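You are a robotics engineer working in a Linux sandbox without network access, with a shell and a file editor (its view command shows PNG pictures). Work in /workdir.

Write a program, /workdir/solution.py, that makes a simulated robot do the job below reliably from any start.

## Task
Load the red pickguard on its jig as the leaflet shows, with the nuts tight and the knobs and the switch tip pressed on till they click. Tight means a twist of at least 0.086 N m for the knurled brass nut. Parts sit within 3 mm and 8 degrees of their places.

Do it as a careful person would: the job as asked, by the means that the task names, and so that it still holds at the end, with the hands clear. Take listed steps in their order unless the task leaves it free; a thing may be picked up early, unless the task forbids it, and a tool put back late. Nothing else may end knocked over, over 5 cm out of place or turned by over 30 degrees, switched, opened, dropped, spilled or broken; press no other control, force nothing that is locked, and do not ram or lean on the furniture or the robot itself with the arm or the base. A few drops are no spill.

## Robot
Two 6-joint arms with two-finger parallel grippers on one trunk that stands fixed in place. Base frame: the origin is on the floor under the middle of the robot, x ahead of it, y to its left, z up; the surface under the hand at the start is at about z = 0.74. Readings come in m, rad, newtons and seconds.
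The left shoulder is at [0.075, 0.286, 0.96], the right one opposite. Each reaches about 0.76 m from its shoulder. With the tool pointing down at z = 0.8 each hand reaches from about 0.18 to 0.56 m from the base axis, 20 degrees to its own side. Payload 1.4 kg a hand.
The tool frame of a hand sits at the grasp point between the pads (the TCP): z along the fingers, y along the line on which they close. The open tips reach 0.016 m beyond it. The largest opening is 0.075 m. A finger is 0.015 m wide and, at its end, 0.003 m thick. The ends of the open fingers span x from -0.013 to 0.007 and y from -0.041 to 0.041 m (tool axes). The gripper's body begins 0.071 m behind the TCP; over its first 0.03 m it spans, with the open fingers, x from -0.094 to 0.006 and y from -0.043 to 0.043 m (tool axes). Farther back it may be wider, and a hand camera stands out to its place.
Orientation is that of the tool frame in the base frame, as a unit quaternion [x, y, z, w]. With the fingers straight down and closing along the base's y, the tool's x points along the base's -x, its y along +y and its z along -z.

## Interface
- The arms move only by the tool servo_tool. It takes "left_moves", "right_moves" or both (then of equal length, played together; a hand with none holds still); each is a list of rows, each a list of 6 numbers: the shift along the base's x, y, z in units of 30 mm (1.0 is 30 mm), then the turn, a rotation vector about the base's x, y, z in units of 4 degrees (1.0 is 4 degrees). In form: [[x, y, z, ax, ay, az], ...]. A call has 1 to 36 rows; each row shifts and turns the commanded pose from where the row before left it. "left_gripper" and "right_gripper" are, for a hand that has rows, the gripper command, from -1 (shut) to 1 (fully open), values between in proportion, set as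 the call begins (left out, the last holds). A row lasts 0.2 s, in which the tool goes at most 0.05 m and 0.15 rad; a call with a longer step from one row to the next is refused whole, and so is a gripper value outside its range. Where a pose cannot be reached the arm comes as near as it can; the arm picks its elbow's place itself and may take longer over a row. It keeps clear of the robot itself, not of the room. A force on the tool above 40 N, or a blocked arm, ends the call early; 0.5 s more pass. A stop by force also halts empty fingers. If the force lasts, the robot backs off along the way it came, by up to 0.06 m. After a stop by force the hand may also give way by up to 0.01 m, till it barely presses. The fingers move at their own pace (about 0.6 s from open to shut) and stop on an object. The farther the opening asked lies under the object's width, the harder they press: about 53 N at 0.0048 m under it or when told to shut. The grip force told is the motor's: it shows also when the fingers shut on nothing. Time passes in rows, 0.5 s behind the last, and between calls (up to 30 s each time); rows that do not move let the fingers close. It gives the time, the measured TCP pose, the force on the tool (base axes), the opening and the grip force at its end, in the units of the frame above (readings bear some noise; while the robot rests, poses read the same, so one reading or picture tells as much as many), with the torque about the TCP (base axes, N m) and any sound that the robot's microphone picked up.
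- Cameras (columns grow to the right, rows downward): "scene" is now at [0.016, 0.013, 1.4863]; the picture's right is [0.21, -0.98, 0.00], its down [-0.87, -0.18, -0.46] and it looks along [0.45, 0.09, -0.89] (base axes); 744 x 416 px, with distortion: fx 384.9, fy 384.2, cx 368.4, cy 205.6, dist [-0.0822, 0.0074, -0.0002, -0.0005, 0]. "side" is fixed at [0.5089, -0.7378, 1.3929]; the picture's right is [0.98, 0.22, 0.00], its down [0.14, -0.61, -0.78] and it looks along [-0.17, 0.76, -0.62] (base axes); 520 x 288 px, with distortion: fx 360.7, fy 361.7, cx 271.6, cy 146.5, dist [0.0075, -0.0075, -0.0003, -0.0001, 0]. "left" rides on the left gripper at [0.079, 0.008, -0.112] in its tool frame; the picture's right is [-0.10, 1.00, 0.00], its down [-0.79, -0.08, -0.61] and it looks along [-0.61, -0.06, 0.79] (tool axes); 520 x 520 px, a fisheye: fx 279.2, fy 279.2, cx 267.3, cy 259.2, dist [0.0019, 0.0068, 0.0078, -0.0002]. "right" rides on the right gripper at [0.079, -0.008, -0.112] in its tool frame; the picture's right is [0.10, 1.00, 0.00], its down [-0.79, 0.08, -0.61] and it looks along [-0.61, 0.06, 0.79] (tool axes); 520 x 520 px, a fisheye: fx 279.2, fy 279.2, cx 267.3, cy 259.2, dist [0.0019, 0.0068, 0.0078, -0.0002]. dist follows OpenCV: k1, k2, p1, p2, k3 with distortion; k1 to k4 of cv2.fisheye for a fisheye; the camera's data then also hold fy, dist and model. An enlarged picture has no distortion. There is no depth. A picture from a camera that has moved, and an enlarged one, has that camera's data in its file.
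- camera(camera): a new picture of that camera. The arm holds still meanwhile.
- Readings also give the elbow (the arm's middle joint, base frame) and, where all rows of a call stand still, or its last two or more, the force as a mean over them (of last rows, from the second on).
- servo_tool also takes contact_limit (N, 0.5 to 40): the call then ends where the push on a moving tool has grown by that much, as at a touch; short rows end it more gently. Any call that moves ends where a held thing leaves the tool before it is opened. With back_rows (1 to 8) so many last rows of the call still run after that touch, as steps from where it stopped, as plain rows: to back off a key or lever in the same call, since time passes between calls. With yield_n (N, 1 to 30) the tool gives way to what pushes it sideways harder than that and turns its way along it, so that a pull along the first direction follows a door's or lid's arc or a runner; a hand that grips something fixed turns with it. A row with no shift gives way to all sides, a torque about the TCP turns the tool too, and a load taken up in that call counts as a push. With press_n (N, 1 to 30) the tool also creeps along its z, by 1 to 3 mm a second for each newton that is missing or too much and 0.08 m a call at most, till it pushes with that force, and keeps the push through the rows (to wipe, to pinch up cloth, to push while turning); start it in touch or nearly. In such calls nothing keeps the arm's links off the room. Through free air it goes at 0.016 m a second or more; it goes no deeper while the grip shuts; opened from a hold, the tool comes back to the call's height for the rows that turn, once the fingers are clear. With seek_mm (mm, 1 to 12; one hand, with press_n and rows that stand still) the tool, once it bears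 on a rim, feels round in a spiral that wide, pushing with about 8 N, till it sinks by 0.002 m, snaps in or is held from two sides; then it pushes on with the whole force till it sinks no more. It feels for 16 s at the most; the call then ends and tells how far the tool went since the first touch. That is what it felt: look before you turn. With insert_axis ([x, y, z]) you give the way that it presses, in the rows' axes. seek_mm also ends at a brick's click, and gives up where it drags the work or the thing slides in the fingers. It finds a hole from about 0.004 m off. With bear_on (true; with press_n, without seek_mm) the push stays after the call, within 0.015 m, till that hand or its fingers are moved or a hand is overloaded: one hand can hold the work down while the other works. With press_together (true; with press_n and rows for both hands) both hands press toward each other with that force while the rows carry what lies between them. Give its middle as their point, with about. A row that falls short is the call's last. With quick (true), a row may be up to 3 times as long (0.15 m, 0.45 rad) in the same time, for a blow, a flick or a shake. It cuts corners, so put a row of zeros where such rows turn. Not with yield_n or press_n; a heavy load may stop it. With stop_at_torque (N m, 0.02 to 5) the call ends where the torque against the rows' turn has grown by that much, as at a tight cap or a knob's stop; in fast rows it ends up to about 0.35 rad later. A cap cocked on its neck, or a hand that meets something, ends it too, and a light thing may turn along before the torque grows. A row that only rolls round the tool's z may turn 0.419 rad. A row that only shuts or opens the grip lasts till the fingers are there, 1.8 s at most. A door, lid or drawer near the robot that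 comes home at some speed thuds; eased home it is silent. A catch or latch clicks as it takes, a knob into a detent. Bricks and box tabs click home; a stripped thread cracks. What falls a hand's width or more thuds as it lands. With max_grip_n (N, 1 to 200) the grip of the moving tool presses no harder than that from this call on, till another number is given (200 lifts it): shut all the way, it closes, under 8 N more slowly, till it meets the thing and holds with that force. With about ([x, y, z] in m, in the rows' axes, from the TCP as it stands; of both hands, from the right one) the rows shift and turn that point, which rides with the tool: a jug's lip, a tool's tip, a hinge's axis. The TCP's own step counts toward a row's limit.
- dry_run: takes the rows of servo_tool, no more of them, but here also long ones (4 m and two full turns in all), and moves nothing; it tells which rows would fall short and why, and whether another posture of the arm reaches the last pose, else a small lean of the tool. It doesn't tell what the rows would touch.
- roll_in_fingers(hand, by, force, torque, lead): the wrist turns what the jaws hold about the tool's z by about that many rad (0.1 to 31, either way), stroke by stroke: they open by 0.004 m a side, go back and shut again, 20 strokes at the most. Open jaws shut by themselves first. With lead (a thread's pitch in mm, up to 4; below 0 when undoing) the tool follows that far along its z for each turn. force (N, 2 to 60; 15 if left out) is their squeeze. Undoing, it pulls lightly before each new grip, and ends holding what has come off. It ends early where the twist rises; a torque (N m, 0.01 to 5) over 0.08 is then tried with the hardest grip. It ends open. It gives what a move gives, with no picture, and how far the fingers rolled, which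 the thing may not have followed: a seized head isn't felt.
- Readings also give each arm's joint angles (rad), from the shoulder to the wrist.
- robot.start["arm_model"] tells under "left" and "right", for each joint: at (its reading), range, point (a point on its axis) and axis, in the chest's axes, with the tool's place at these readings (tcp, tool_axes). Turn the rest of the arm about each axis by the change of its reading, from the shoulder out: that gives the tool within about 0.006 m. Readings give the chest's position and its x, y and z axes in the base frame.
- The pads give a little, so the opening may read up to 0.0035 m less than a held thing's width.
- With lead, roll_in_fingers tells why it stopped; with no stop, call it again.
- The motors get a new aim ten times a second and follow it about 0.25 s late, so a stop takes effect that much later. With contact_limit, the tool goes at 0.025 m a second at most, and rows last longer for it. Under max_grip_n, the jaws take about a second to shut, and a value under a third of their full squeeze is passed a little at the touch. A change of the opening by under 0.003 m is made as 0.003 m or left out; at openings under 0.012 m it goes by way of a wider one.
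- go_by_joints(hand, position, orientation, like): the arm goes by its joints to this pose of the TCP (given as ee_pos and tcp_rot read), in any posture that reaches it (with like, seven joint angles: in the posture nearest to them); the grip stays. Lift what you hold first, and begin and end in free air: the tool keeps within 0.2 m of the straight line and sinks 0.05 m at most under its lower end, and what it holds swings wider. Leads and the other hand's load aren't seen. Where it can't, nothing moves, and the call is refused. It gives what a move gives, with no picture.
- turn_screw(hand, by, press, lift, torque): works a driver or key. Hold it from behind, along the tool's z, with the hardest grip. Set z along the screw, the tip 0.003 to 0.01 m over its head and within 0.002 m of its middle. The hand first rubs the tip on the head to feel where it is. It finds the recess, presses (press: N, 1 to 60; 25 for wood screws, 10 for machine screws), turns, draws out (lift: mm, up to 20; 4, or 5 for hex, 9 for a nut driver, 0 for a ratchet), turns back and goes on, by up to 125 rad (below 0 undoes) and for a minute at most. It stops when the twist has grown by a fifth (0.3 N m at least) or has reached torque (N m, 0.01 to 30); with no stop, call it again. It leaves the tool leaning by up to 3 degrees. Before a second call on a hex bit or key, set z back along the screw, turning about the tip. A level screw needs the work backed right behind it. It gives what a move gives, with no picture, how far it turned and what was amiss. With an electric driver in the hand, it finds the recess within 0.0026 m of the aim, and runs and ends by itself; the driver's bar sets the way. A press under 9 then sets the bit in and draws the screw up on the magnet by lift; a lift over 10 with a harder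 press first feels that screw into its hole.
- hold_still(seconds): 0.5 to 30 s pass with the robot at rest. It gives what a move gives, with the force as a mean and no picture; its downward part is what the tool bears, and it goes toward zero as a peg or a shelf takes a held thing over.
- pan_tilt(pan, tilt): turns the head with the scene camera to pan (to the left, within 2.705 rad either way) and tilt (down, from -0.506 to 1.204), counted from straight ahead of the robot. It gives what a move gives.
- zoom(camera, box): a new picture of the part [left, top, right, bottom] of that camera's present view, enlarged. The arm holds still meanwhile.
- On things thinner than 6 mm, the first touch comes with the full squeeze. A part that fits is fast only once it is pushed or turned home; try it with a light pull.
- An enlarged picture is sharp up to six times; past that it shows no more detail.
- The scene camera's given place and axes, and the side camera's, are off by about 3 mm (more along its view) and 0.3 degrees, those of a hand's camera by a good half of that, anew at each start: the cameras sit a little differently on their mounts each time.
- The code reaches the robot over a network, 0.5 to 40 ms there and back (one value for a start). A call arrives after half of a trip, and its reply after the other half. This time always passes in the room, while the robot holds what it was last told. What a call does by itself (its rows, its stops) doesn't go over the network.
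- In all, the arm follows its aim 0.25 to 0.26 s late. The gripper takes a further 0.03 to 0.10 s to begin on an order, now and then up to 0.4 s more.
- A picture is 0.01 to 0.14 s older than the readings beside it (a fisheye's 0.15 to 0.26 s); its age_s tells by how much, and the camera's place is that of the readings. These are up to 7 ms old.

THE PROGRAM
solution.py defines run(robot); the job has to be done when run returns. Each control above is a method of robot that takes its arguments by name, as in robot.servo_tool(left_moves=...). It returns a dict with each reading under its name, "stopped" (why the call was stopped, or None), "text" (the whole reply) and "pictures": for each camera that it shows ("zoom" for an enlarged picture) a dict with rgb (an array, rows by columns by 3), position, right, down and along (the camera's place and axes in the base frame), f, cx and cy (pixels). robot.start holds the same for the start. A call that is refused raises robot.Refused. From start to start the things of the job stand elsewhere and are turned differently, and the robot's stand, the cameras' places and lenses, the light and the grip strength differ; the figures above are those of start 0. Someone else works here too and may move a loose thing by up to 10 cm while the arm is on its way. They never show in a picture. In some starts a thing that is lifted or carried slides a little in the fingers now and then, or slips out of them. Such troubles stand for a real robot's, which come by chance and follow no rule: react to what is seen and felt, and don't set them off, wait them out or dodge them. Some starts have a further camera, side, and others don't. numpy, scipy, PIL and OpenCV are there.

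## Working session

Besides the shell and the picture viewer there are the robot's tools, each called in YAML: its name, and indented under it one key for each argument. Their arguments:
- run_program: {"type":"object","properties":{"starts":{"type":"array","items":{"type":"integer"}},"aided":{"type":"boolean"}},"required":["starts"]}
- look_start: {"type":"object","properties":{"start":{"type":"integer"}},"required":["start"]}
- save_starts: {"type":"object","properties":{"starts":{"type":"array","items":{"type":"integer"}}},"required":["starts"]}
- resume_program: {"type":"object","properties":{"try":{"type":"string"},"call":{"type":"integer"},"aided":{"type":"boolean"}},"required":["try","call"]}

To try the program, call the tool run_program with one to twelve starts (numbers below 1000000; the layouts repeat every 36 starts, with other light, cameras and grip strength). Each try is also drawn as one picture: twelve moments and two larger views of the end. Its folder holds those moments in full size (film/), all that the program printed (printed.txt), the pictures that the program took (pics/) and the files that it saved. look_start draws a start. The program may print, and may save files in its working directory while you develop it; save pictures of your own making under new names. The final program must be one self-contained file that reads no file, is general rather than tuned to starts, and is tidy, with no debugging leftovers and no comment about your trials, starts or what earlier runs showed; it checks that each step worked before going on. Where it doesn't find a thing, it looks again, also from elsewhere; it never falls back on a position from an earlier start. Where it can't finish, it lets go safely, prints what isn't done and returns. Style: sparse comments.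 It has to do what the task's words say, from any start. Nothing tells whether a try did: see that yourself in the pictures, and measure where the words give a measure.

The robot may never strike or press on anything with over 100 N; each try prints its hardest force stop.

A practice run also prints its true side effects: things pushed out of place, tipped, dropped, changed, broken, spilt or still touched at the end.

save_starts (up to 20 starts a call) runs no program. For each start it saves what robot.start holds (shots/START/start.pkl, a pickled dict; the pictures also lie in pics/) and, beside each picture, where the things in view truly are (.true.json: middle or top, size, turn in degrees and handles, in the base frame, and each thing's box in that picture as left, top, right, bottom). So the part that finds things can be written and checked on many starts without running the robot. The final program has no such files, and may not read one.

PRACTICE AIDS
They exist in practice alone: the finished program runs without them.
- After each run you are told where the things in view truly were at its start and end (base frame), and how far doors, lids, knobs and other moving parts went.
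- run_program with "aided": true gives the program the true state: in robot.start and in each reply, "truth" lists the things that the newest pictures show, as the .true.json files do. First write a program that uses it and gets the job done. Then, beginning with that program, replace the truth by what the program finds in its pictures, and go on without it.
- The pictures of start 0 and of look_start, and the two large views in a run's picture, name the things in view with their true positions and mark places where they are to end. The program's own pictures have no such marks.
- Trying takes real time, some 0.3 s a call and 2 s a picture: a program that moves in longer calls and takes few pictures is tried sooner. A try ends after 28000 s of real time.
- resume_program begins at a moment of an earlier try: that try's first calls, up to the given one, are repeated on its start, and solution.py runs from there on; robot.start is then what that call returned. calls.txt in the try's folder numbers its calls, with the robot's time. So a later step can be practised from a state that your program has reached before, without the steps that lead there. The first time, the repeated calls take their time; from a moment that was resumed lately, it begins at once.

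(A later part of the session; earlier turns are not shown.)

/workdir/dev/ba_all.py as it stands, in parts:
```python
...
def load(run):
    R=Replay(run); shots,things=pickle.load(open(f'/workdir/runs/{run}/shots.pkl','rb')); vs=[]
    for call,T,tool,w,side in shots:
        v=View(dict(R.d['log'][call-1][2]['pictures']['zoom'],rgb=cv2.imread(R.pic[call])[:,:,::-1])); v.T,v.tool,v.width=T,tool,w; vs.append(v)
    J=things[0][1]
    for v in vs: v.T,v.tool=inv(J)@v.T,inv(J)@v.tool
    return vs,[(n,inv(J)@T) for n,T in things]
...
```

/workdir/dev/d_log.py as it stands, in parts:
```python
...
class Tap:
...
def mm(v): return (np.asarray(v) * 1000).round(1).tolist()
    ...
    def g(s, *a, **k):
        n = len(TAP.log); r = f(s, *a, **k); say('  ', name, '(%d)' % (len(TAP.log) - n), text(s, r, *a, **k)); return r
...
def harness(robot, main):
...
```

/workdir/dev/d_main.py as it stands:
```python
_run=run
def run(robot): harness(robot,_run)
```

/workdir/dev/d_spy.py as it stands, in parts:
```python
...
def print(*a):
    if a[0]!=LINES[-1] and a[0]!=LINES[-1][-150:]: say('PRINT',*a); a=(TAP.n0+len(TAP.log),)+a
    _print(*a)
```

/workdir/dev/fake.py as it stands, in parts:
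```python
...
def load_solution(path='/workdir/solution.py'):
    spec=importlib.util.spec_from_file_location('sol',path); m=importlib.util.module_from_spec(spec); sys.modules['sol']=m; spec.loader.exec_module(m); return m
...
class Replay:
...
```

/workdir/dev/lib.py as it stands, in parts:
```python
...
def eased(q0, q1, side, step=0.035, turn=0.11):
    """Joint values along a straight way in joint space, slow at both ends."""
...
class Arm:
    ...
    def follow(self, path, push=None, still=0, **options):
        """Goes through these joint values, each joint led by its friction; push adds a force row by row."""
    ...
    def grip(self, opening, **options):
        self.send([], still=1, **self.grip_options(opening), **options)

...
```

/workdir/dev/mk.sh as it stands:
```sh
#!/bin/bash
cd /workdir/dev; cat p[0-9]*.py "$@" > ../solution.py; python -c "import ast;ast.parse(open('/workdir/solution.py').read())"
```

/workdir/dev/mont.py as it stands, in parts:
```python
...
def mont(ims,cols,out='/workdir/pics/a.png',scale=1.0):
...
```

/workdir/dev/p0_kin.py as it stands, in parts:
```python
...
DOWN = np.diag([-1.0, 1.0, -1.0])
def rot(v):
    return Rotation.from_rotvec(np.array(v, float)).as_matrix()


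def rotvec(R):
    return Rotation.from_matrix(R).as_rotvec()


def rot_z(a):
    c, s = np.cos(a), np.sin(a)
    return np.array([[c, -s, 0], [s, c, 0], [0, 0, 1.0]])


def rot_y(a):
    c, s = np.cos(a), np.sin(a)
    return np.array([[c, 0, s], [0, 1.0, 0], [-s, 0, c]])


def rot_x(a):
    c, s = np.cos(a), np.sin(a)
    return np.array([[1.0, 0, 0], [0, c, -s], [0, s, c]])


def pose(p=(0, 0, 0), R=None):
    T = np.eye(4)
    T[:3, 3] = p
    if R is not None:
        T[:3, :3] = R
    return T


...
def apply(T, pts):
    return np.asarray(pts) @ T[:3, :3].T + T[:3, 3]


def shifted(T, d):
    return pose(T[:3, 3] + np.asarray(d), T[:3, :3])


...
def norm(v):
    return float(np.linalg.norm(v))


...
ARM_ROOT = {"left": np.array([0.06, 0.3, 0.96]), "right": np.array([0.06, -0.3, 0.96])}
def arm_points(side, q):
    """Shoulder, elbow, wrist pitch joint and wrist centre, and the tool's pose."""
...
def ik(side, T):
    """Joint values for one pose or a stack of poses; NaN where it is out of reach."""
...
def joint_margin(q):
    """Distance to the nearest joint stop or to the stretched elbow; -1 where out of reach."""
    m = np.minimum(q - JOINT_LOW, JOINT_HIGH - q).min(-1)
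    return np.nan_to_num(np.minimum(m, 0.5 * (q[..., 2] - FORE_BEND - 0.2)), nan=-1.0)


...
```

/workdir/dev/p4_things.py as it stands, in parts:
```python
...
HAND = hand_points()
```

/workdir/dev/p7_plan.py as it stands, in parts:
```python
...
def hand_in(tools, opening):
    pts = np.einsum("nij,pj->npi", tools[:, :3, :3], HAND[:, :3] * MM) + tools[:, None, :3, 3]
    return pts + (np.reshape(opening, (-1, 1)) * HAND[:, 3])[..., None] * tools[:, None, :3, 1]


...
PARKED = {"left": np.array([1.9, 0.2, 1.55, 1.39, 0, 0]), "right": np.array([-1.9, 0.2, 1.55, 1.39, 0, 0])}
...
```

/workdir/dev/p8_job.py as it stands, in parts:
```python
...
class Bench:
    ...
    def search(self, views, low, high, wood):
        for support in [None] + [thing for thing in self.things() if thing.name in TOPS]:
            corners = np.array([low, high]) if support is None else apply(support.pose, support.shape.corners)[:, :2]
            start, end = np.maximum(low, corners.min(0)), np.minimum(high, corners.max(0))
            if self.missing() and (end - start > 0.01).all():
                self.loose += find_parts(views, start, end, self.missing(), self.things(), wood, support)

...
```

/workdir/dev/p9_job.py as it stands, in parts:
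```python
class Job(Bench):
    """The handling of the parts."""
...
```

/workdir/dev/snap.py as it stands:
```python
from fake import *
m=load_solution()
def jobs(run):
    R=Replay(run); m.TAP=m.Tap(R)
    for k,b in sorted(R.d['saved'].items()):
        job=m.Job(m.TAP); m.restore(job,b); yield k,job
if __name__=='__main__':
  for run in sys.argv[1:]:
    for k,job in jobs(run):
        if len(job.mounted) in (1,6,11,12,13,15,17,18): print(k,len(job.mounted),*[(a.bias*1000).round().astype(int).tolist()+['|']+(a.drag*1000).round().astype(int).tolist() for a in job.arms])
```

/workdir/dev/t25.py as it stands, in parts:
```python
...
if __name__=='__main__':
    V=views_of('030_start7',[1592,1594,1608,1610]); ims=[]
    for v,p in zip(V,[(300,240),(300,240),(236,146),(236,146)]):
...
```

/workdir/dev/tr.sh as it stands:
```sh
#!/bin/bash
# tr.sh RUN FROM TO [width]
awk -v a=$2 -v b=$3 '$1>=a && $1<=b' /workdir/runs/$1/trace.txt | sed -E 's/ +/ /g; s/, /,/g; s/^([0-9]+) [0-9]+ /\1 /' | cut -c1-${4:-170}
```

View /workdir/pics/a.png

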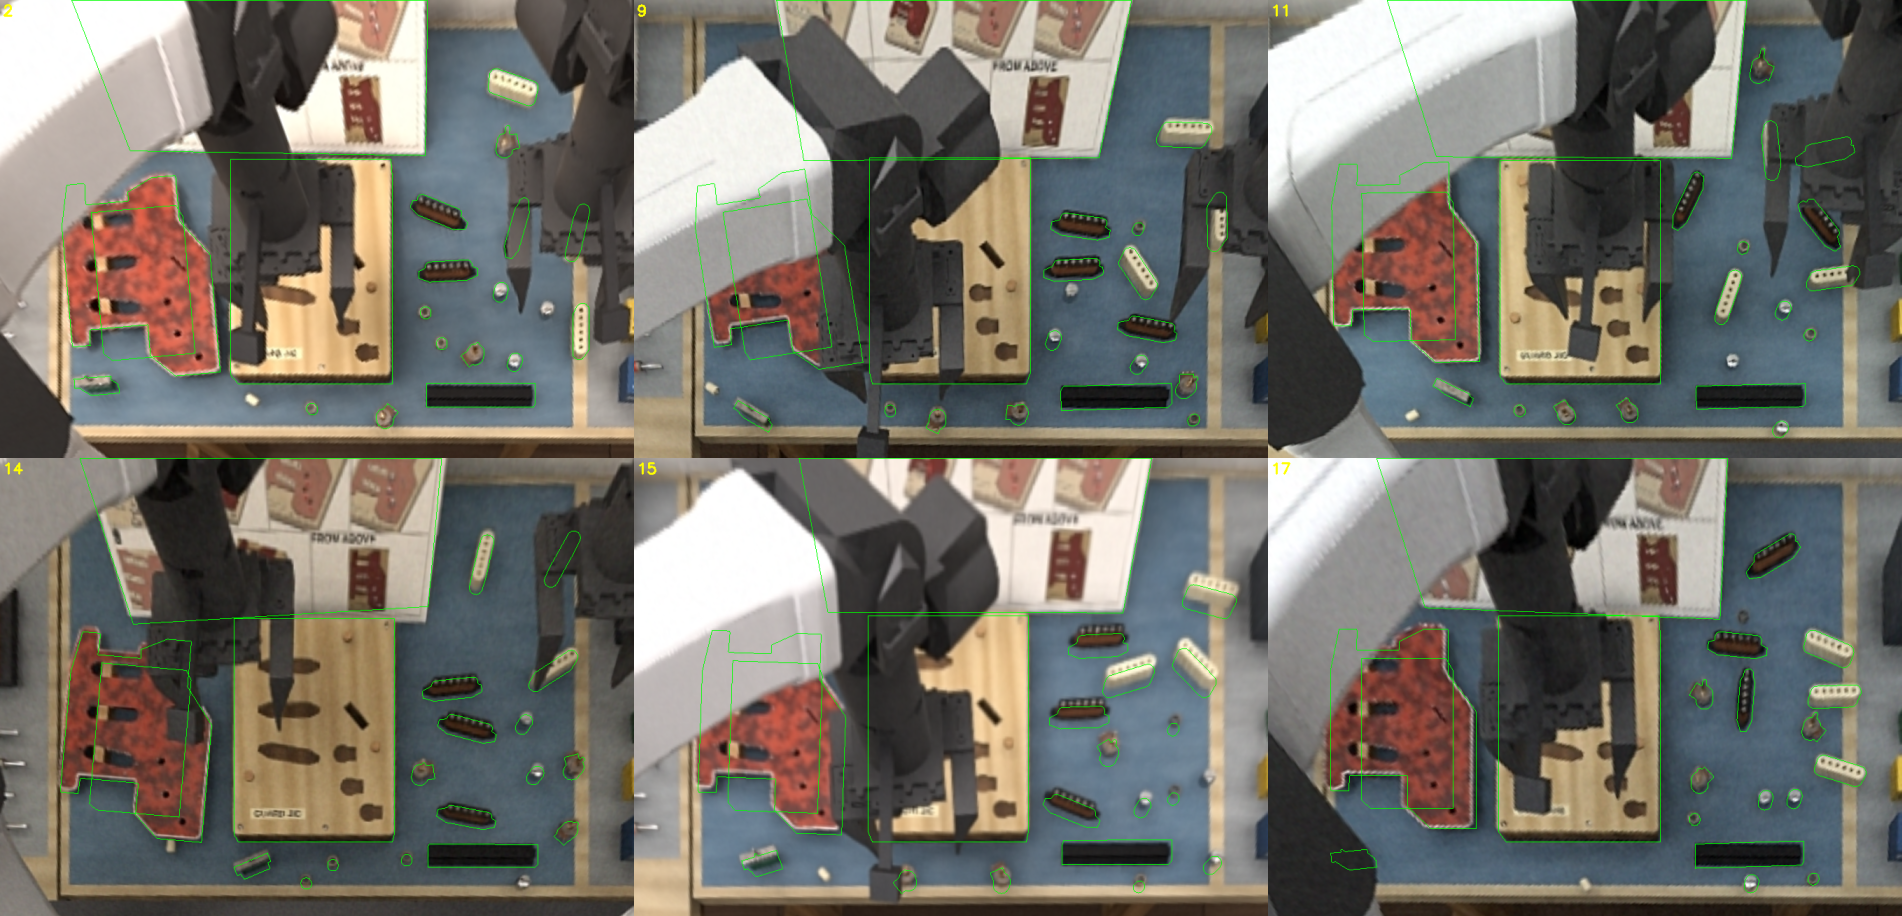

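```bash
cd /workdir/dev && python - <<'E'
import pickle
for st in (2,9,11,14,15,17):
    D=pickle.load(open(f'lay/{st}.pkl','rb')); D['fix']={n:v[1] for n,v in D['fix'].items()}; pickle.dump(D,open(f'lay/{st}.pkl','wb'))
E
cat > t28.py <<'E'
from snap import *
import re
from scipy.spatial.transform import Rotation
for run,c in (('030_start0',485),('030_start10',1412),('030_start10',1439)):
    R=Replay(run); name,kw,r=R.d['log'][c-1]; side=[k for k in kw if 'moves' in k][0].split('_')[0]
    print(run,c,[k for k in r if 'reach' in k],r['stopped'])
    rows=np.array(kw[side+'_moves']); prev=[x[2] for x in R.d['log'][:c-1] if side+'_ee_pos' in x[2]][-1]
    T=m.pose(prev[side+'_ee_pos'],Rotation.from_quat(prev[side+'_tcp_rot']).as_matrix()); w=prev[side+'_width']
    for i,row in enumerate(rows):
        T=m.pose(T[:3,3]+row[:3]*.03,m.rot(row[3:]*np.radians(4))@T[:3,:3]); pts=m.hand_in(T[None],w)[0]
        out=np.maximum(m.SLAB_LOW-pts,pts-m.SLAB_HIGH); g=np.linalg.norm(np.maximum(out,0),axis=-1)+np.minimum(out.max(-1),0); k=g.argmin()
        if g[k]<0.04: print(i+1,m.mm(T[:3,3]),m.ik(side,T).round(2).tolist(),'gap',m.mm(g[k]),m.HAND[k],m.mm(pts[k]))
E
python t28.py; grep -l dry_run ../runs/*/calls.txt | head -3; cat x7.py | head -40
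```

```text
030_start0 485 ['right hand out of reach, approached as far as the arm can'] None
6 [204.4, -254.9, 815.0] [0.19, 0.21, 2.41, 0.77, 0.07, -0.1] gap 27.6 [ 7.   3.  16.   0.5] [190.6, -215.1, 803.1]
7 [189.7, -267.8, 805.9] [0.15, 0.17, 2.5, 0.7, 0.06, -0.07] gap 14.3 [ 7.   3.  16.   0.5] [176.6, -227.9, 793.6]
8 [183.0, -272.9, 802.1] [0.13, 0.16, 2.54, 0.67, 0.05, -0.06] gap 8.7 [7.  4.4 9.  0.5] [171.6, -231.7, 796.5]
9 [183.0, -272.9, 802.1] [0.13, 0.16, 2.54, 0.67, 0.05, -0.06] gap 8.7 [7.  4.4 9.  0.5] [171.6, -231.7, 796.5]
10 [183.0, -272.9, 802.1] [0.13, 0.16, 2.54, 0.67, 0.05, -0.06] gap 8.7 [7.  4.4 9.  0.5] [171.6, -231.7, 796.5]
11 [183.0, -272.9, 802.1] [0.13, 0.16, 2.54, 0.67, 0.05, -0.06] gap 8.7 [7.  4.4 9.  0.5] [171.6, -231.7, 796.5]
030_start10 1412 ['left hand out of reach, approached as far as the arm can'] None
1 [227.5, 327.8, 794.2] [0.78, 0.34, 2.54, 0.58, -0.42, 0.88] gap 3.6 [-94.  43. -71.   0.] [166.3, 436.3, 809.0]
2 [229.5, 328.1, 816.0] [0.78, 0.26, 2.51, 0.68, -0.42, 0.88] gap 5.3 [-94.  43. -71.   0.] [168.1, 436.6, 830.3]
3 [229.3, 327.2, 837.9] [0.78, 0.17, 2.49, 0.79, -0.42, 0.88] gap 5.0 [-94.  43. -71.   0.] [167.9, 435.7, 852.2]
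4 [228.1, 325.7, 853.4] [0.78, 0.11, 2.48, 0.87, -0.42, 0.88] gap 6.0 [-94.  43. -71.   0.] [166.8, 434.2, 867.7]
5 [227.0, 325.1, 859.7] [0.78, 0.08, 2.47, 0.9, -0.42, 0.88] gap 7.3 [-94.   27.  -59.5   0.5] [170.2, 428.5, 864.4]
6 [222.6, 323.1, 856.8] [0.77, 0.08, 2.48, 0.89, -0.41, 0.85] gap 7.5 [-94.   27.  -59.5   0.5] [170.5, 428.9, 862.6]
7 [218.5, 318.8, 855.9] [0.73, 0.07, 2.48, 0.89, -0.39, 0.78] gap 13.6 [-94.  43. -71.   0.] [172.9, 434.5, 872.3]
8 [214.9, 315.6, 855.2] [0.7, 0.06, 2.49, 0.89, -0.38, 0.71] gap 20.1 [-94.  43. -71.   0.] [180.6, 435.0, 872.8]
9 [211.3, 312.9, 854.5] [0.67, 0.05, 2.49, 0.88, -0.37, 0.63] gap 23.2 [  7.   19.4 -30.    0.5] [178.0, 326.0, 880.8]
10 [207.8, 310.8, 853.8] [0.64, 0.04, 2.49, 0.88, -0.35, 0.56] gap 20.3 [  7.   11.3 -15.    0.5] [182.9, 318.0, 866.8]
11 [204.4, 309.1, 853.0] [0.6, 0.03, 2.49, 0.88, -0.34, 0.49] gap 17.1 [  7.   11.3 -15.    0.5] [180.0, 318.7, 865.4]
12 [201.2, 308.0, 852.2] [0.57, 0.02, 2.49, 0.88, -0.32, 0.42] gap 14.5 [  7.   11.3 -15.    0.5] [177.5, 319.8, 864.1]
13 [198.2, 307.2, 851.4] [0.54, 0.0, 2.5, 0.88, -0.31, 0.34] gap 12.5 [  7.   11.3 -15.    0.5] [175.5, 321.3, 862.8]
14 [195.5, 306.9, 850.6] [0.51, -0.01, 2.5, 0.87, -0.3, 0.27] gap 11.0 [  7.   11.3 -15.    0.5] [174.0, 323.1, 861.5]
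15 [193.1, 307.0, 849.8] [0.48, -0.02, 2.5, 0.87, -0.28, 0.2] gap 10.1 [  7.   11.3 -15.    0.5] [173.1, 325.2, 860.4]
16 [191.1, 307.5, 849.1] [0.44, -0.03, 2.5, 0.87, -0.27, 0.13] gap 9.7 [  7.   11.3 -15.    0.5] [172.7, 327.5, 859.4]
17 [189.5, 308.2, 848.4] [0.41, -0.04, 2.5, 0.87, -0.25, 0.05] gap 10.0 [  7.   11.3 -15.    0.5] [173.0, 329.9, 858.5]
18 [188.3, 309.2, 847.8] [0.38, -0.05, 2.51, 0.87, -0.24, -0.02] gap 10.8 [  7.   11.3 -15.    0.5] [173.8, 332.4, 857.7]
19 [187.5, 310.4, 847.3] [0.35, -0.06, 2.51, 0.86, -0.23, -0.09] gap 12.1 [ 7.   3.  16.   0.5] [175.1, 318.9, 829.3]
20 [187.2, 311.8, 846.8] [0.32, -0.07, 2.51, 0.86, -0.21, -0.17] gap 13.2 [ 7.   3.  16.   0.5] [176.2, 321.6, 828.6]
21 [187.4, 313.2, 846.5] [0.28, -0.08, 2.51, 0.86, -0.2, -0.24] gap 14.9 [ 7.   3.  16.   0.5] [177.9, 324.3, 828.2]
22 [188.0, 314.7, 846.3] [0.25, -0.09, 2.51, 0.86, -0.19, -0.31] gap 16.1 [ 7.  -3.  16.  -0.5] [179.1, 296.4, 834.7]
23 [189.2, 316.1, 846.2] [0.22, -0.1, 2.51, 0.86, -0.17, -0.38] gap 15.6 [ 7.  -3.  16.  -0.5] [178.6, 299.0, 834.2]
24 [190.8, 317.5, 846.2] [0.19, -0.11, 2.52, 0.86, -0.16, -0.46] gap 15.8 [ 7.  -3.  16.  -0.5] [178.8, 301.6, 833.8]
25 [192.9, 318.7, 846.4] [0.16, -0.12, 2.52, 0.85, -0.15, -0.53] gap 16.5 [  7.  -11.3 -15.   -0.5] [179.3, 301.7, 865.6]
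26 [195.4, 319.7, 846.7] [0.12, -0.13, 2.52, 0.85, -0.13, -0.6] gap 16.9 [  7.  -11.3 -15.   -0.5] [179.7, 304.1, 865.5]
27 [198.4, 320.5, 847.1] [0.09, -0.14, 2.52, 0.85, -0.12, -0.68] gap 18.0 [  7.  -11.3 -15.   -0.5] [180.8, 306.5, 865.5]
28 [201.7, 321.0, 847.7] [0.06, -0.15, 2.52, 0.85, -0.11, -0.75] gap 19.6 [  7.  -11.3 -15.   -0.5] [182.4, 308.8, 865.7]
29 [205.5, 321.2, 848.5] [0.03, -0.16, 2.52, 0.85, -0.09, -0.82] gap 21.9 [  7.  -11.3 -15.   -0.5] [184.7, 310.9, 866.0]
30 [209.5, 320.9, 849.4] [-0.0, -0.17, 2.52, 0.85, -0.08, -0.9] gap 24.7 [  7.  -11.3 -15.   -0.5] [187.5, 312.8, 866.5]
31 [213.8, 320.3, 850.5] [-0.03, -0.18, 2.52, 0.85, -0.06, -0.97] gap 28.1 [  7.  -11.3 -15.   -0.5] [190.8, 314.3, 867.1]
32 [218.3, 319.2, 851.7] [-0.07, -0.19, 2.52, 0.85, -0.05, -1.04] gap 32.0 [  7.  -11.3 -15.   -0.5] [194.6, 315.5, 868.0]
33 [223.0, 317.6, 853.0] [-0.1, -0.2, 2.53, 0.84, -0.04, -1.12] gap 35.8 [  7.  -19.4 -30.   -0.5] [191.7, 314.0, 884.3]
34 [227.9, 315.5, 854.5] [-0.13, -0.2, 2.53, 0.84, -0.02, -1.19] gap 39.9 [  7.  -19.4 -30.   -0.5] [196.0, 314.9, 885.4]
030_start10 1439 ['left hand out of reach, approached as far as the arm can'] None
1 [237.0, 326.0, 790.2] [0.75, 0.36, 2.53, 0.54, -0.43, 0.93] gap 10.8 [-94.  43. -71.   0.] [173.8, 433.3, 805.0]
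2 [237.4, 325.6, 796.9] [0.75, 0.34, 2.53, 0.57, -0.44, 0.93] gap 10.9 [-94.  43. -71.   0.] [173.9, 432.8, 811.6]
3 [237.0, 325.7, 799.6] [0.75, 0.32, 2.52, 0.59, -0.43, 0.93] gap 10.8 [-94.  43. -71.   0.] [173.8, 433.0, 814.5]
4 [231.4, 321.9, 797.1] [0.74, 0.32, 2.54, 0.57, -0.42, 0.9] gap 9.6 [-94.  43. -71.   0.] [172.6, 431.5, 812.7]
5 [227.8, 318.1, 796.6] [0.71, 0.31, 2.54, 0.57, -0.41, 0.83] gap 15.0 [ -60.   43. -101.    0.] [178.0, 416.7, 855.3]
6 [224.0, 314.8, 796.1] [0.68, 0.3, 2.55, 0.57, -0.39, 0.75] gap 14.4 [  6.  43. -71.   0.] [177.4, 344.5, 858.3]
7 [220.3, 312.0, 795.5] [0.65, 0.29, 2.55, 0.57, -0.38, 0.68] gap 11.9 [  6.  43. -71.   0.] [174.9, 345.2, 856.8]
8 [216.6, 309.8, 794.9] [0.62, 0.28, 2.55, 0.57, -0.36, 0.6] gap 9.8 [  6.  43. -71.   0.] [172.8, 346.4, 855.4]
9 [213.0, 308.0, 794.2] [0.59, 0.26, 2.56, 0.56, -0.35, 0.53] gap 8.2 [  6.  43. -71.   0.] [171.2, 348.0, 854.0]
10 [209.6, 306.8, 793.5] [0.55, 0.25, 2.56, 0.56, -0.34, 0.45] gap 7.3 [  6.  43. -71.   0.] [170.3, 349.9, 852.7]
11 [206.4, 306.0, 792.7] [0.52, 0.24, 2.57, 0.56, -0.32, 0.38] gap 6.9 [  6.  43. -71.   0.] [169.9, 352.1, 851.5]
12 [203.5, 305.6, 792.0] [0.49, 0.23, 2.57, 0.56, -0.31, 0.3] gap 7.2 [  6.  43. -71.   0.] [170.2, 354.6, 850.5]
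13 [200.9, 305.7, 791.3] [0.46, 0.22, 2.57, 0.56, -0.29, 0.23] gap 8.1 [  6.  43. -71.   0.] [171.1, 357.1, 849.5]
14 [198.6, 306.1, 790.6] [0.43, 0.21, 2.58, 0.55, -0.28, 0.16] gap 9.4 [  7.   27.  -45.    0.5] [172.4, 347.9, 825.3]
15 [196.8, 306.8, 789.9] [0.4, 0.2, 2.58, 0.55, -0.27, 0.08] gap 11.1 [  7.   27.  -45.    0.5] [174.1, 350.8, 824.5]
16 [195.3, 307.8, 789.4] [0.37, 0.19, 2.58, 0.55, -0.25, 0.01] gap 13.4 [  7.   27.  -45.    0.5] [176.4, 353.5, 823.9]
17 [194.3, 309.0, 788.8] [0.34, 0.18, 2.59, 0.55, -0.24, -0.07] gap 16.4 [  7.   27.  -45.    0.5] [179.4, 356.2, 823.4]
18 [193.8, 310.4, 788.4] [0.31, 0.17, 2.59, 0.55, -0.22, -0.14] gap 20.1 [  7.   27.  -45.    0.5] [183.1, 358.5, 823.2]
19 [193.8, 311.9, 788.1] [0.28, 0.16, 2.59, 0.55, -0.21, -0.22] gap 23.1 [  7.   11.3 -15.    0.5] [186.1, 338.1, 797.8]
20 [194.2, 313.4, 787.9] [0.25, 0.15, 2.59, 0.54, -0.19, -0.29] gap 24.3 [ 7.  -7.2 -5.  -0.5] [187.3, 295.5, 797.7]
21 [195.2, 314.9, 787.8] [0.22, 0.13, 2.6, 0.54, -0.18, -0.37] gap 23.1 [ 7.  -7.2 -5.  -0.5] [186.1, 297.8, 797.3]
22 [196.6, 316.4, 787.8] [0.18, 0.12, 2.6, 0.54, -0.17, -0.44] gap 21.5 [  7.  -27.  -45.   -0.5] [184.5, 288.7, 840.1]
23 [198.5, 317.7, 787.9] [0.15, 0.11, 2.6, 0.54, -0.15, -0.52] gap 19.5 [  7.  -27.  -45.   -0.5] [182.5, 291.1, 839.7]
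24 [200.8, 318.8, 788.2] [0.12, 0.1, 2.61, 0.54, -0.14, -0.59] gap 18.2 [  7.  -27.  -45.   -0.5] [181.2, 293.7, 839.4]
25 [203.6, 319.7, 788.7] [0.09, 0.09, 2.61, 0.54, -0.12, -0.66] gap 17.5 [  7.  -27.  -45.   -0.5] [180.5, 296.4, 839.3]
26 [206.8, 320.3, 789.2] [0.06, 0.08, 2.61, 0.53, -0.11, -0.74] gap 17.4 [  7.  -27.  -45.   -0.5] [180.4, 299.2, 839.2]
27 [210.3, 320.6, 790.0] [0.03, 0.07, 2.62, 0.53, -0.09, -0.81] gap 18.0 [  7.  -27.  -45.   -0.5] [181.0, 302.0, 839.3]
28 [214.2, 320.5, 790.8] [-0.0, 0.06, 2.62, 0.53, -0.08, -0.89] gap 19.3 [  6. -43. -71.   0.] [182.1, 303.9, 865.8]
29 [218.3, 320.0, 791.8] [-0.03, 0.05, 2.62, 0.53, -0.07, -0.96] gap 20.8 [  6. -43. -71.   0.] [183.5, 306.2, 866.2]
30 [222.7, 319.1, 793.0] [-0.06, 0.04, 2.63, 0.53, -0.05, -1.04] gap 22.9 [  6. -43. -71.   0.] [185.6, 308.4, 866.7]
31 [227.3, 317.6, 794.3] [-0.09, 0.03, 2.63, 0.53, -0.04, -1.11] gap 25.6 [  6. -43. -71.   0.] [188.2, 310.2, 867.4]
32 [232.0, 315.7, 795.7] [-0.12, 0.02, 2.63, 0.52, -0.02, -1.19] gap 28.9 [  6. -43. -71.   0.] [191.4, 311.8, 868.3]
33 [235.4, 314.0, 796.8] [-0.15, 0.01, 2.64, 0.52, -0.01, -1.24] gap 31.6 [  6. -43. -71.   0.] [194.0, 312.6, 869.0]
34 [236.8, 313.2, 797.3] [-0.16, 0.01, 2.64, 0.52, -0.01, -1.26] gap 32.7 [  6. -43. -71.   0.] [195.1, 312.9, 869.3]
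35 [235.1, 312.4, 793.0] [-0.15, 0.03, 2.64, 0.51, -0.02, -1.25] gap 31.1 [  6. -43. -71.   0.] [194.0, 312.2, 865.4]
36 [235.0, 312.4, 786.4] [-0.15, 0.05, 2.65, 0.47, -0.02, -1.25] gap 30.9 [  6. -43. -71.   0.] [193.9, 312.1, 858.8]
../runs/004_start0/calls.txt
../runs/012_start0/calls.txt
def run(robot):
    g=Rig(robot); k='left'
    g.play({'right':g.jpath('right',np.array([-1.9,0.2,1.55,1.39,0,0]))})
    T=pose((0.47,0.075,0.81),rot_z(-0.4)@rot_y(-0.1)@DOWN)
    g.go(k,shifted(T,[0,0,0.04]),left_gripper=-1); g.go(k,T)
    def show(tag,txt=False): 
        r=g.last; P=g.read(k); g.log[-1]['tag']=tag
        print(tag,'t',r['time'],'cmdz %.1f'%((g.cmd[k][2,3]-T[2,3])*1000),((P[:3,3]-T[:3,3])*1000).round(1),((ik(k,g.cmd[k])-ik(k,P))*1000).round(0),r.get('left_mean force',r['left_ft_force']),r['stopped'] or '',[x for x in r['text'].split('\n') if not x.startswith(('left_','right_','time','chest','head','left joints'))])
    def dither():
        q=ik(k,g.cmd[k]); g.play({k:[fk(k,q+a*0.001*np.array([0.5,1,0.8,1,1,0.6])) for a in (24,-20,16,-13,10,-7,4,0,0)]}); show('dither')
    def resync():
        g.last=robot.go_by_joints(hand=k,position=[float(x) for x in T[:3,3]],orientation=[float(x) for x in Rotation.from_matrix(T[:3,:3]).as_quat()]); g.cmd[k]=T; show('gbj'); dither()
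    dither(); resync()
    for d in (20,25,30,35,40,45,50,60,70,60,50,40,30,0):
        g.play({k:[shifted(T,[0,0,-d*0.001])]*3}); show('plain')
    dither(); resync()
    g.play({k:[shifted(T,[0,0,-d*0.001]) for d in range(4,60,4)]},contact_limit=4); show('contact')
    g.cmd[k]=g.read(k); g.play({k:[g.cmd[k]]*3}); show('zero'); g.play({k:[T]*2}); show('up'); dither(); resync()
    g.play({k:[shifted(T,[0,0,-0.022])]*2}); show('near')
    g.play({k:[g.cmd[k]]*15},press_n=15,insert_axis=[0,0,-1]); show('press')
    g.cmd[k]=g.read(k); g.play({k:[g.cmd[k]]*3}); show('zero'); g.play({k:[T]*2}); show('up'); dither(); resync()
    g.play({k:[shifted(T,[0,0,-0.022])]*2}); show('near')
    g.play({k:[g.cmd[k]]*3},press_n=10,insert_axis=[0,0,-1],seek_mm=3); show('seek')
    g.cmd[k]=g.read(k); g.play({k:[g.cmd[k]]*3}); show('zero'); g.play({k:[T]*2}); show('up'); dither(); resync()
    g.save()
```

```bash
cd /workdir/dev && grep -l dry_run *.py; grep -c dry_run ../runs/004_start0/calls.txt ../runs/012_start0/calls.txt; cat $(grep -l dry_run x*.py d_x*.py | tail -1); grep dry_run ../runs/012_start0/calls.txt | head -2 | cut -c1-300; head -c 900 ../runs/012_start0/printed.txt
```

```text
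d_log.py
x8.py
../runs/004_start0/calls.txt:1
../runs/012_start0/calls.txt:150
def run(robot):
    g=Rig(robot); k='right'
    g.play({'left':g.jpath('left',np.array([1.9,0.2,1.55,1.39,0,0]))})
    T0=pose((0.33,-0.25,0.86),DOWN); g.go(k,T0)
    g.pic('right'); g.go(k,pose((0.3,-0.2,0.9),rot_z(1.9)@rot_y(-0.6)@DOWN)); g.pic('right'); g.head(-0.6,1.2); g.pic('scene'); g.pic('side'); g.go(k,T0)
    rng=np.random.default_rng(0); out=[]
    while len(out)<150:
        y=rng.uniform(-0.55,0.12); az=np.arctan2(y+0.3,0.14)
        R=rot_z(az+rng.uniform(-2.2,2.2))@rot_y(-rng.uniform(-0.5,0.7))@DOWN; z=rng.choice([0.757,0.77,0.8,0.84])
        P=[pose((x,y,z),R) for x in 0.31-0.005*np.arange(33)]
        m=joint_margin(ik(k,np.array(P)))
        if m[0]<0.05: continue
        n=int(np.argmax(m<0.02)) if (m<0.02).any() else len(P)
        if n<14: continue
        P=P[:n]; keep=g.cmd[k]; rows=g.rows(k,P); g.cmd[k]=keep
        r=robot.dry_run(right_moves=rows); out.append((P,r['text']))
        if len(out)<5: print(n,repr(r['text'][:500]),[x for x in r if x not in('text',)][:12])
    pickle.dump(out,open('dry.pkl','wb')); g.save()
10 15.8 s dry_run
11 15.8 s dry_run
33 "right hand would fall short: row 32, 33 (row 32: the arm would meet the robot's body; short by 0.005 m and 0.0 rad; no clear posture reaches the last pose from here; it does with the tool turned by [0.035, 0.262, 0.0] rad about the base axes)" ['stopped', 'right hand would fall short', 'pictures']
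33 "right hand would fall short: row 17, 18, 19, 20, 21, 22, 23, 24, 25, 26, 27, 28, 29, 30, 31, 32, 33 (row 17: the arm would meet the robot's body; short by 0.007 m and 0.0 rad; no clear posture reaches the last pose from here)" ['stopped', 'right hand would fall short', 'pictures']
33 'every row is in reach' ['stopped', 'every row is in reach', 'pictures']
33 "right hand would fall short: row 2, 3, 4, 5, 6, 7, 8, 9, 10, 11, 12, 13, 14, 15, 16, 17, 18, 19, 20, 21, 22, 23, 24, 25, 26, 27, 28, 29, 30, 31, 32, 33 (row 2: the arm would meet the robot's body; short by 0.004 m and 0.0 rad; no c
```

```bash
cd /workdir/dev && cat > d_x8.py <<'E'
def main(robot):
    import re
    job=Job(robot)
    for arm in job.arms: arm.follow(eased(arm.q,PARKED[arm.side],arm.side))
    rng=np.random.default_rng(0); out=[]
    for arm,opening in ((job.arms[1],0.075),(job.arms[1],0.025),(job.arms[0],0.025)):
        sg=1 if arm.side=='left' else -1
        arm.follow(eased(arm.q,ik(arm.side,pose((0.36,sg*0.25,0.9),DOWN)),arm.side),still=2); arm.grip(opening); n0=len(out)
        while len(out)<n0+130:
            y=sg*rng.uniform(-0.1,0.5) if rng.random()<0.4 else sg*rng.uniform(0.2,0.4); az=np.arctan2(y-sg*0.3,0.14)
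            R=rot_z(az+rng.uniform(-1,1)*rng.choice([0.8,2.1]))@rot_y(-rng.uniform(-0.55,0.7))@rot_x(rng.normal()*0.1)@DOWN; z=rng.choice([0.757,0.77,0.785,0.8,0.83,0.86,0.9,0.95])
            P=[pose((x,y,z),R) for x in 0.29-0.004*np.arange(34)]
            mg=joint_margin(ik(arm.side,np.array(P)))
            if mg[0]<0.05: continue
            n=int(np.argmax(mg<0.02)) if (mg<0.02).any() else len(P)
            if n<14: continue
            P=P[:n]; A=arm.aim; rows=[]
            for T in P: rows.append(np.r_[(T[:3,3]-A[:3,3])/0.03,rotvec(T[:3,:3]@A[:3,:3].T)/np.radians(4)].tolist()); A=T
            out.append((arm.side,opening,P,robot.dry_run(**{arm.side+'_moves':rows})['text']))
        if opening<0.05: arm.follow(eased(arm.q,PARKED[arm.side],arm.side))
    pickle.dump(out,open('dry.pkl','wb'))
def run(robot): harness(robot,main)
E
./mk.sh d_log.py d_x8.py
```

```text
(no output)
```

run_program:
  starts: [0]

```text
start 0: the program ran to its end; ended at 40 s after 402 calls; force stops 0; side effects: none; picture: runs/031_start0/film.png
truly, at the start (base frame, m): red pickguard middle [0.336, 0.334, 0.763], turned -89.0 degrees; bare single coil middle [0.489, -0.122, 0.749], turned -69.0 degrees; cream coil cover middle [0.674, -0.242, 0.749], turned 7.0 degrees; new potentiometer middle [0.387, -0.071, 0.758], turned 92.0 degrees; bare single coil middle [0.433, -0.094, 0.749], turned -97.0 degrees; cream coil cover middle [0.468, -0.241, 0.749], turned -102.0 degrees; new potentiometer middle [0.18, -0.272, 0.758], turned -175.0 degrees; bare single coil middle [0.295, -0.294, 0.749], turned 91.0 degrees; cream coil cover middle [0.355, -0.145, 0.749], turned -92.0 degrees; new potentiometer middle [0.402, -0.261, 0.758], turned -156.0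 degrees; green blade switch middle [0.195, 0.403, 0.763], turned -89.0 degrees; knurled brass nut middle [0.251, -0.253, 0.742], turned -164.0 degrees; chrome dome knob middle [0.316, -0.182, 0.749], turned -19.0 degrees; knurled brass nut middle [0.194, -0.032, 0.742], turned 162.0 degrees; chrome dome knob middle [0.25, -0.186, 0.749], turned -86.0 degrees; knurled brass nut middle [0.17, -0.149, 0.742], turned 170.0 degrees
truly, at the end (base frame, m): red pickguard middle [0.336, 0.334, 0.763], turned -89.0 degrees; bare single coil middle [0.489, -0.122, 0.749], turned -69.0 degrees; cream coil cover middle [0.674, -0.242, 0.749], turned 7.0 degrees; new potentiometer middle [0.387, -0.071, 0.758], turned 92.0 degrees; bare single coil middle [0.433, -0.094, 0.749], turned -97.0 degrees; cream coil cover middle [0.468, -0.241, 0.749], turned -102.0 degrees; new potentiometer middle [0.18, -0.272, 0.758], turned -175.0 degrees; bare single coil middle [0.295, -0.294, 0.749], turned 91.0 degrees; cream coil cover middle [0.355, -0.145, 0.749], turned -92.0 degrees; new potentiometer middle [0.402, -0.261, 0.758], turned -156.0 degrees; green blade switch middle [0.195, 0.403, 0.763], turned -89.0 degrees; knurled brass nut middle [0.251, -0.253, 0.742], turned -164.0 degrees; chrome dome knob middle [0.316, -0.182, 0.749], turned -19.0 degrees; knurled brass nut middle [0.194, -0.032, 0.742], turned 162.0 degrees; chrome dome knob middle [0.25, -0.186, 0.749], turned -86.0 degrees; knurled brass nut middle [0.17, -0.149, 0.742], turned 170.0 degrees
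402 40 real 91 cpu 3
```

```bash
cd /workdir/dev && cat > t29.py <<'E'
from fake import *
import re
m=load_solution(); np.set_printoptions(precision=1,suppress=True,linewidth=200)
D=pickle.load(open('../runs/031_start0/dry.pkl','rb')); B=[]; free=[]
for side,w,P,text in D:
    g=re.search(r'row ([\d, ]+) \(row \d+: ([^;]*);',text); P=np.array(P)
    if not g: free.append((side,w,P[-1])); continue
    k=int(g.group(1).split(',')[0])
    if 'body' in g.group(2) and k>2: B.append((side,w,m.shifted(P[k-1],[0.002,0,0])))
def slab(side,w,T):
    pts=m.hand_in(T[None],w)[0]; o=np.maximum(m.SLAB_LOW-pts,pts-m.SLAB_HIGH); g=np.linalg.norm(np.maximum(o,0),axis=-1)+np.minimum(o.max(-1),0); return g.min(),g.argmin()
if __name__=='__main__':
    G=np.array([slab(*b)[0] for b in B])*1000; print(len(B),len(free),np.histogram(G,np.r_[-50,np.arange(-8,14,2),20,30,200])); print('free min',np.sort([slab(*b)[0] for b in free])[:5]*1000)
    for b,g in list(zip(B,G))[::2]:
        if g>7:
            side,w,T=b; q=m.ik(side,T); cam=m.apply(T,[0.079,0,-0.118]); loc=m.rot_z(-q[0])@(cam-m.ARM_ROOT[side])
            print(side[0],'%.0f'%g,np.round(T[:3,3]*1000),'q',q.round(2).tolist(),'cam',np.round(loc*1000))
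E
python t29.py | head -50
```

```text
287 75 (array([21, 24, 56, 76, 38, 16,  4,  7,  4,  1,  1, 13,  7, 19]), array([-50,  -8,  -6,  -4,  -2,   0,   2,   4,   6,   8,  10,  12,  20,  30, 200]))
free min [-0.6 -0.5  2.8  4.6  5.4]
r 95 [ 232. -346.  950.] q [-0.3, -0.66, 2.41, 0.93, 0.08, 0.15] cam [ 56. -14.  59.]
r 10 [ 244. -274.  830.] q [0.06, -0.5, 2.85, 0.29, 0.13, 0.18] cam [ 62. -15. -66.]
r 65 [ 160. -362.  950.] q [-0.97, -0.99, 2.5, 1.26, 0.51, 1.11] cam [ 51. -72.  41.]
r 20 [ 184. -294.  900.] q [-0.37, -0.91, 2.68, 1.06, 0.51, 0.98] cam [ 50. -66.  -6.]
r 71 [ 180. -285.  950.] q [0.38, -0.64, 2.37, 1.43, 0.08, 1.74] cam [ 133. -117.  101.]
r 88 [ 216. -352.  950.] q [-0.32, -0.75, 2.44, 0.97, 0.06, 0.24] cam [ 43. -26.  58.]
r 30 [ 240. -263.  830.] q [0.16, -0.34, 2.73, 0.4, 0.08, 0.1] cam [ 70.  -9. -47.]
r 39 [ 244. -283.  830.] q [0.05, -0.27, 2.67, 0.45, 0.02, -0.11] cam [ 76.  14. -39.]
r 52 [ 228. -333.  860.] q [-0.27, -0.41, 2.63, 0.65, 0.16, 0.31] cam [ 68. -29. -12.]
r 18 [ 160. -293.  900.] q [-0.24, -0.06, 2.37, 1.22, 0.15, -0.14] cam [68. 24. 79.]
r 22 [ 228. -236.  830.] q [0.29, -0.43, 2.79, 0.37, 0.11, 0.09] cam [ 61.  -6. -54.]
r 8 [ 212. -276.  785.] q [0.18, -0.05, 2.74, 0.34, -0.12, -0.39] cam [ 69.  41. -70.]
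r 28 [ 236. -238.  860.] q [0.43, -0.69, 2.82, 0.45, -0.21, -0.43] cam [ 67.  40. -46.]
r 18 [ 204. -288.  785.] q [-0.02, -0.02, 2.73, 0.37, 0.04, -0.18] cam [ 59.  24. -62.]
l 101 [240. 263. 950.] q [-0.23, -0.8, 2.5, 0.83, -0.02, -0.22] cam [53. 26. 43.]
l 19 [180. 272. 900.] q [0.33, -0.78, 2.65, 1.11, -0.16, 1.12] cam [  50. -117.   61.]
l 68 [256. 313. 860.] q [0.02, -0.29, 2.55, 0.6, 0.05, 0.01] cam [87.  2. -9.]
l 12 [204. 249. 800.] q [-0.53, 0.01, 2.63, 0.5, 0.21, 0.15] cam [ 72.  -8. -48.]
l 69 [160. 307. 950.] q [-0.53, -0.93, 2.47, 1.43, 0.59, 1.37] cam [ 58. -73.  41.]
l 42 [216. 296. 860.] q [0.04, -0.1, 2.43, 0.87, -0.03, 0.13] cam [ 84. -18.  23.]
```

```bash
cd /workdir/dev && cat > t30.py <<'E'
from t29 import *
def seg(p,a,b): t=np.clip((p-a)@(b-a)/((b-a)@(b-a)),0,1); return np.linalg.norm(p-a-t*(b-a))
def feats(side,w,T):
    q=m.ik(side,T); (sh,el,kn,wr),_=m.arm_points(side,q); cam=m.apply(T,[0.079,0,-0.118]); r=m.ARM_ROOT[side]
    return np.array([slab(side,w,T)[0],seg(cam,r-[0,0,0.1],r-[0,0,0.04]),np.linalg.norm(cam-sh),seg(cam,sh,el),seg(wr,sh,el),seg(m.apply(T,[-0.044,0,-0.09]),r-[0,0,0.1],r),q[1],q[2]])
F=np.array([feats(*b) for b in B]); 
okp=[]
for side,w,P,text in D:
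    g=re.search(r'row ([\d, ]+) \(row',text); k=int(g.group(1).split(',')[0])-1 if g else len(P)
    okp+=[feats(side,w,T) for T in P[max(0,k-6):k:2]]
O=np.array(okp); bad=F[F[:,0]>0.003]
print('free low',np.sort(O,0)[[0,5,20],:6]*1000)
for a,b,c in ((.072,.07,.06),(.076,.075,.065),(.078,.08,.07),(.08,.088,.07)):
    gap=lambda X:np.minimum(np.minimum(X[:,1]-a,X[:,2]-b),X[:,3]-c)
    print(a,b,c,'missed',(gap(bad)>0).sum(),'of',len(bad),'lost',(gap(O)<0).sum(),'of',len(O))
print((bad[gap(bad)>-0.004]*[1000,1000,1000,1000,1000,1000,100,100]).round())
E
python t30.py
```

```text
free low [[-15.6  62.9  59.3  58.   91.6 114.5]
 [-12.9  67.7  63.9  62.5 111.9 122.5]
 [ -6.2  75.4  69.6  67.1 124.8 131.3]]
0.072 0.07 0.06 missed 28 of 54 lost 32 of 1081
0.076 0.075 0.065 missed 19 of 54 lost 67 of 1081
0.078 0.08 0.07 missed 14 of 54 lost 116 of 1081
0.08 0.088 0.07 missed 12 of 54 lost 188 of 1081
[[ 65. 120.  89.  89. 151. 132. -99. 250.]
 [ 25. 173. 143. 142. 163. 147. -42. 247.]
 [ 71. 226. 191. 191. 169. 139. -64. 237.]
 [  4.  86.  99.  99. 168. 197.  -0. 270.]
 [  7. 119. 123. 123. 128. 161. -42. 279.]
 [  8.  80.  95.  95. 155. 184.  -5. 274.]
 [ 21. 180. 151. 150. 133. 109. -64. 259.]
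 [  6. 166. 178. 178. 235. 267.  33. 245.]
 [  3.  84. 100. 100. 110. 159. -62. 290.]
 [  4. 108. 117. 117. 174. 182.  19. 264.]
 [ 19. 162. 135. 134. 125. 113. -78. 265.]
 [  5. 133. 151. 151. 224. 257.  29. 251.]
 [ 69. 124.  92.  92. 148. 124. -93. 247.]]
```

```bash
cd /workdir/dev && cat > t30.py <<'E'
from t29 import *
def seg(p,a,b): t=np.clip((p-a)@(b-a)/((b-a)@(b-a)),0,1); return np.linalg.norm(p-a-t[:,None]*(b-a),axis=1).min()
def feats(side,w,T):
    q=m.ik(side,T); (sh,el,kn,wr),_=m.arm_points(side,q); P=m.hand_in(T[None],w)[0]; r=m.ARM_ROOT[side]
    return np.array([slab(side,w,T)[0],seg(P,r-[0,0,0.1],r-[0,0,0.04]),seg(P,r-[0,0,0.1],sh),seg(P,sh,sh+[0,0,.001]),seg(P,sh,el),q[1],q[2]])
F=np.array([feats(*b) for b in B]); 
okp=[]
for side,w,P,text in D:
    g=re.search(r'row ([\d, ]+) \(row',text); k=int(g.group(1).split(',')[0])-1 if g else len(P)
    okp+=[feats(side,w,T) for T in P[max(0,k-6):k:2]]
O=np.array(okp); bad=F[F[:,0]>0.003]
print('free low',np.sort(O,0)[[0,5,20],:5]*1000)
for a,c in ((.05,.05),(.055,.055),(.06,.055),(.06,.06),(.065,.06),(.065,.065)):
    gap=lambda X:np.minimum(X[:,1]-a,X[:,4]-c)
    print(a,c,'missed',(gap(bad)>0).sum(),'of',len(bad),'lost',(gap(O)<0).sum(),'of',len(O))
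print((bad[gap(bad)>-0.003]*[1000,1000,1000,1000,1000,100,100]).round())
E
python t30.py
```

```text
free low [[-15.6  34.   26.3  31.8  28.4]
 [-12.9  43.5  32.5  36.6  35.2]
 [ -6.2  50.6  38.6  43.1  39.9]]
0.05 0.05 missed 7 of 54 lost 118 of 1081
0.055 0.055 missed 6 of 54 lost 183 of 1081
0.06 0.055 missed 4 of 54 lost 196 of 1081
0.06 0.06 missed 4 of 54 lost 255 of 1081
0.065 0.06 missed 4 of 54 lost 271 of 1081
0.065 0.065 missed 4 of 54 lost 325 of 1081
[[  7.  96.  84.  87.  87. -42. 279.]
 [  6. 139. 134. 148. 148.  33. 245.]
 [  4.  80.  77.  90.  90.  19. 264.]
 [  5. 112. 107. 127. 127.  29. 251.]]
```

```bash
cd /workdir/dev && ./mk.sh d_log.py d_spy.py d_main.py && ./tr.sh 030_start7 1588 1640 150 | grep -E "PICK|grip|descend|feel" | head -14; cat > t31.py <<'E'
from fake import *
from mont import mont
ims=[]
for run,c,z in (('030_start7',1592,2),('030_start7',1594,2),('030_start7',1600,1.3),('030_start7',1608,2),('030_start10',1405,2),('030_start10',1407,2),('030_start7',1616,1.3),('030_start7',1621,1.6)):
    R=Replay(run); c=min(R.pic,key=lambda k:abs(k-c-0.1)); im=cv2.imread(R.pic[c]); h=int(im.shape[0]/z/2); k=im.shape[0]//2
    im=cv2.resize(im[k-h:k+h,k-h:k+h],(460,460),interpolation=cv2.INTER_CUBIC); cv2.putText(im,str(c),(4,22),0,0.7,(0,255,255),2); ims.append(im)
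mont(ims,4)
E
python t31.py
```

```text
1588 PICK lying switch tip left [299.3,238.6,740.0] w 11.0 lean -30 final
1592 PICK lying switch tip left [300.2,240.1,740.0] w 11.0 lean -0 via [236.1,145.8]
1598 grip (1) 10.8
1605 grip (1) 21.8
1606 PICK lying switch tip left [235.5,146.2,740.0] w 11.0 lean 42 final
1608 PICK switch tip left [236.6,149.1,739.9] w 11.0 lean 22 final
1613 grip (1) 10.7
1633 feel True -0.4,0.3,0.4 -0.5,0.5,-1.9 0.4,-0.5,-1.8 -0.3,0.2,-1.9 -0.2,0.2,-2.0 [0.8,-0.1,0.2]
1634 descend (1) f 1.5 above 5.8 z 18.3 F [-0.5,-0.1,5.1] 
```

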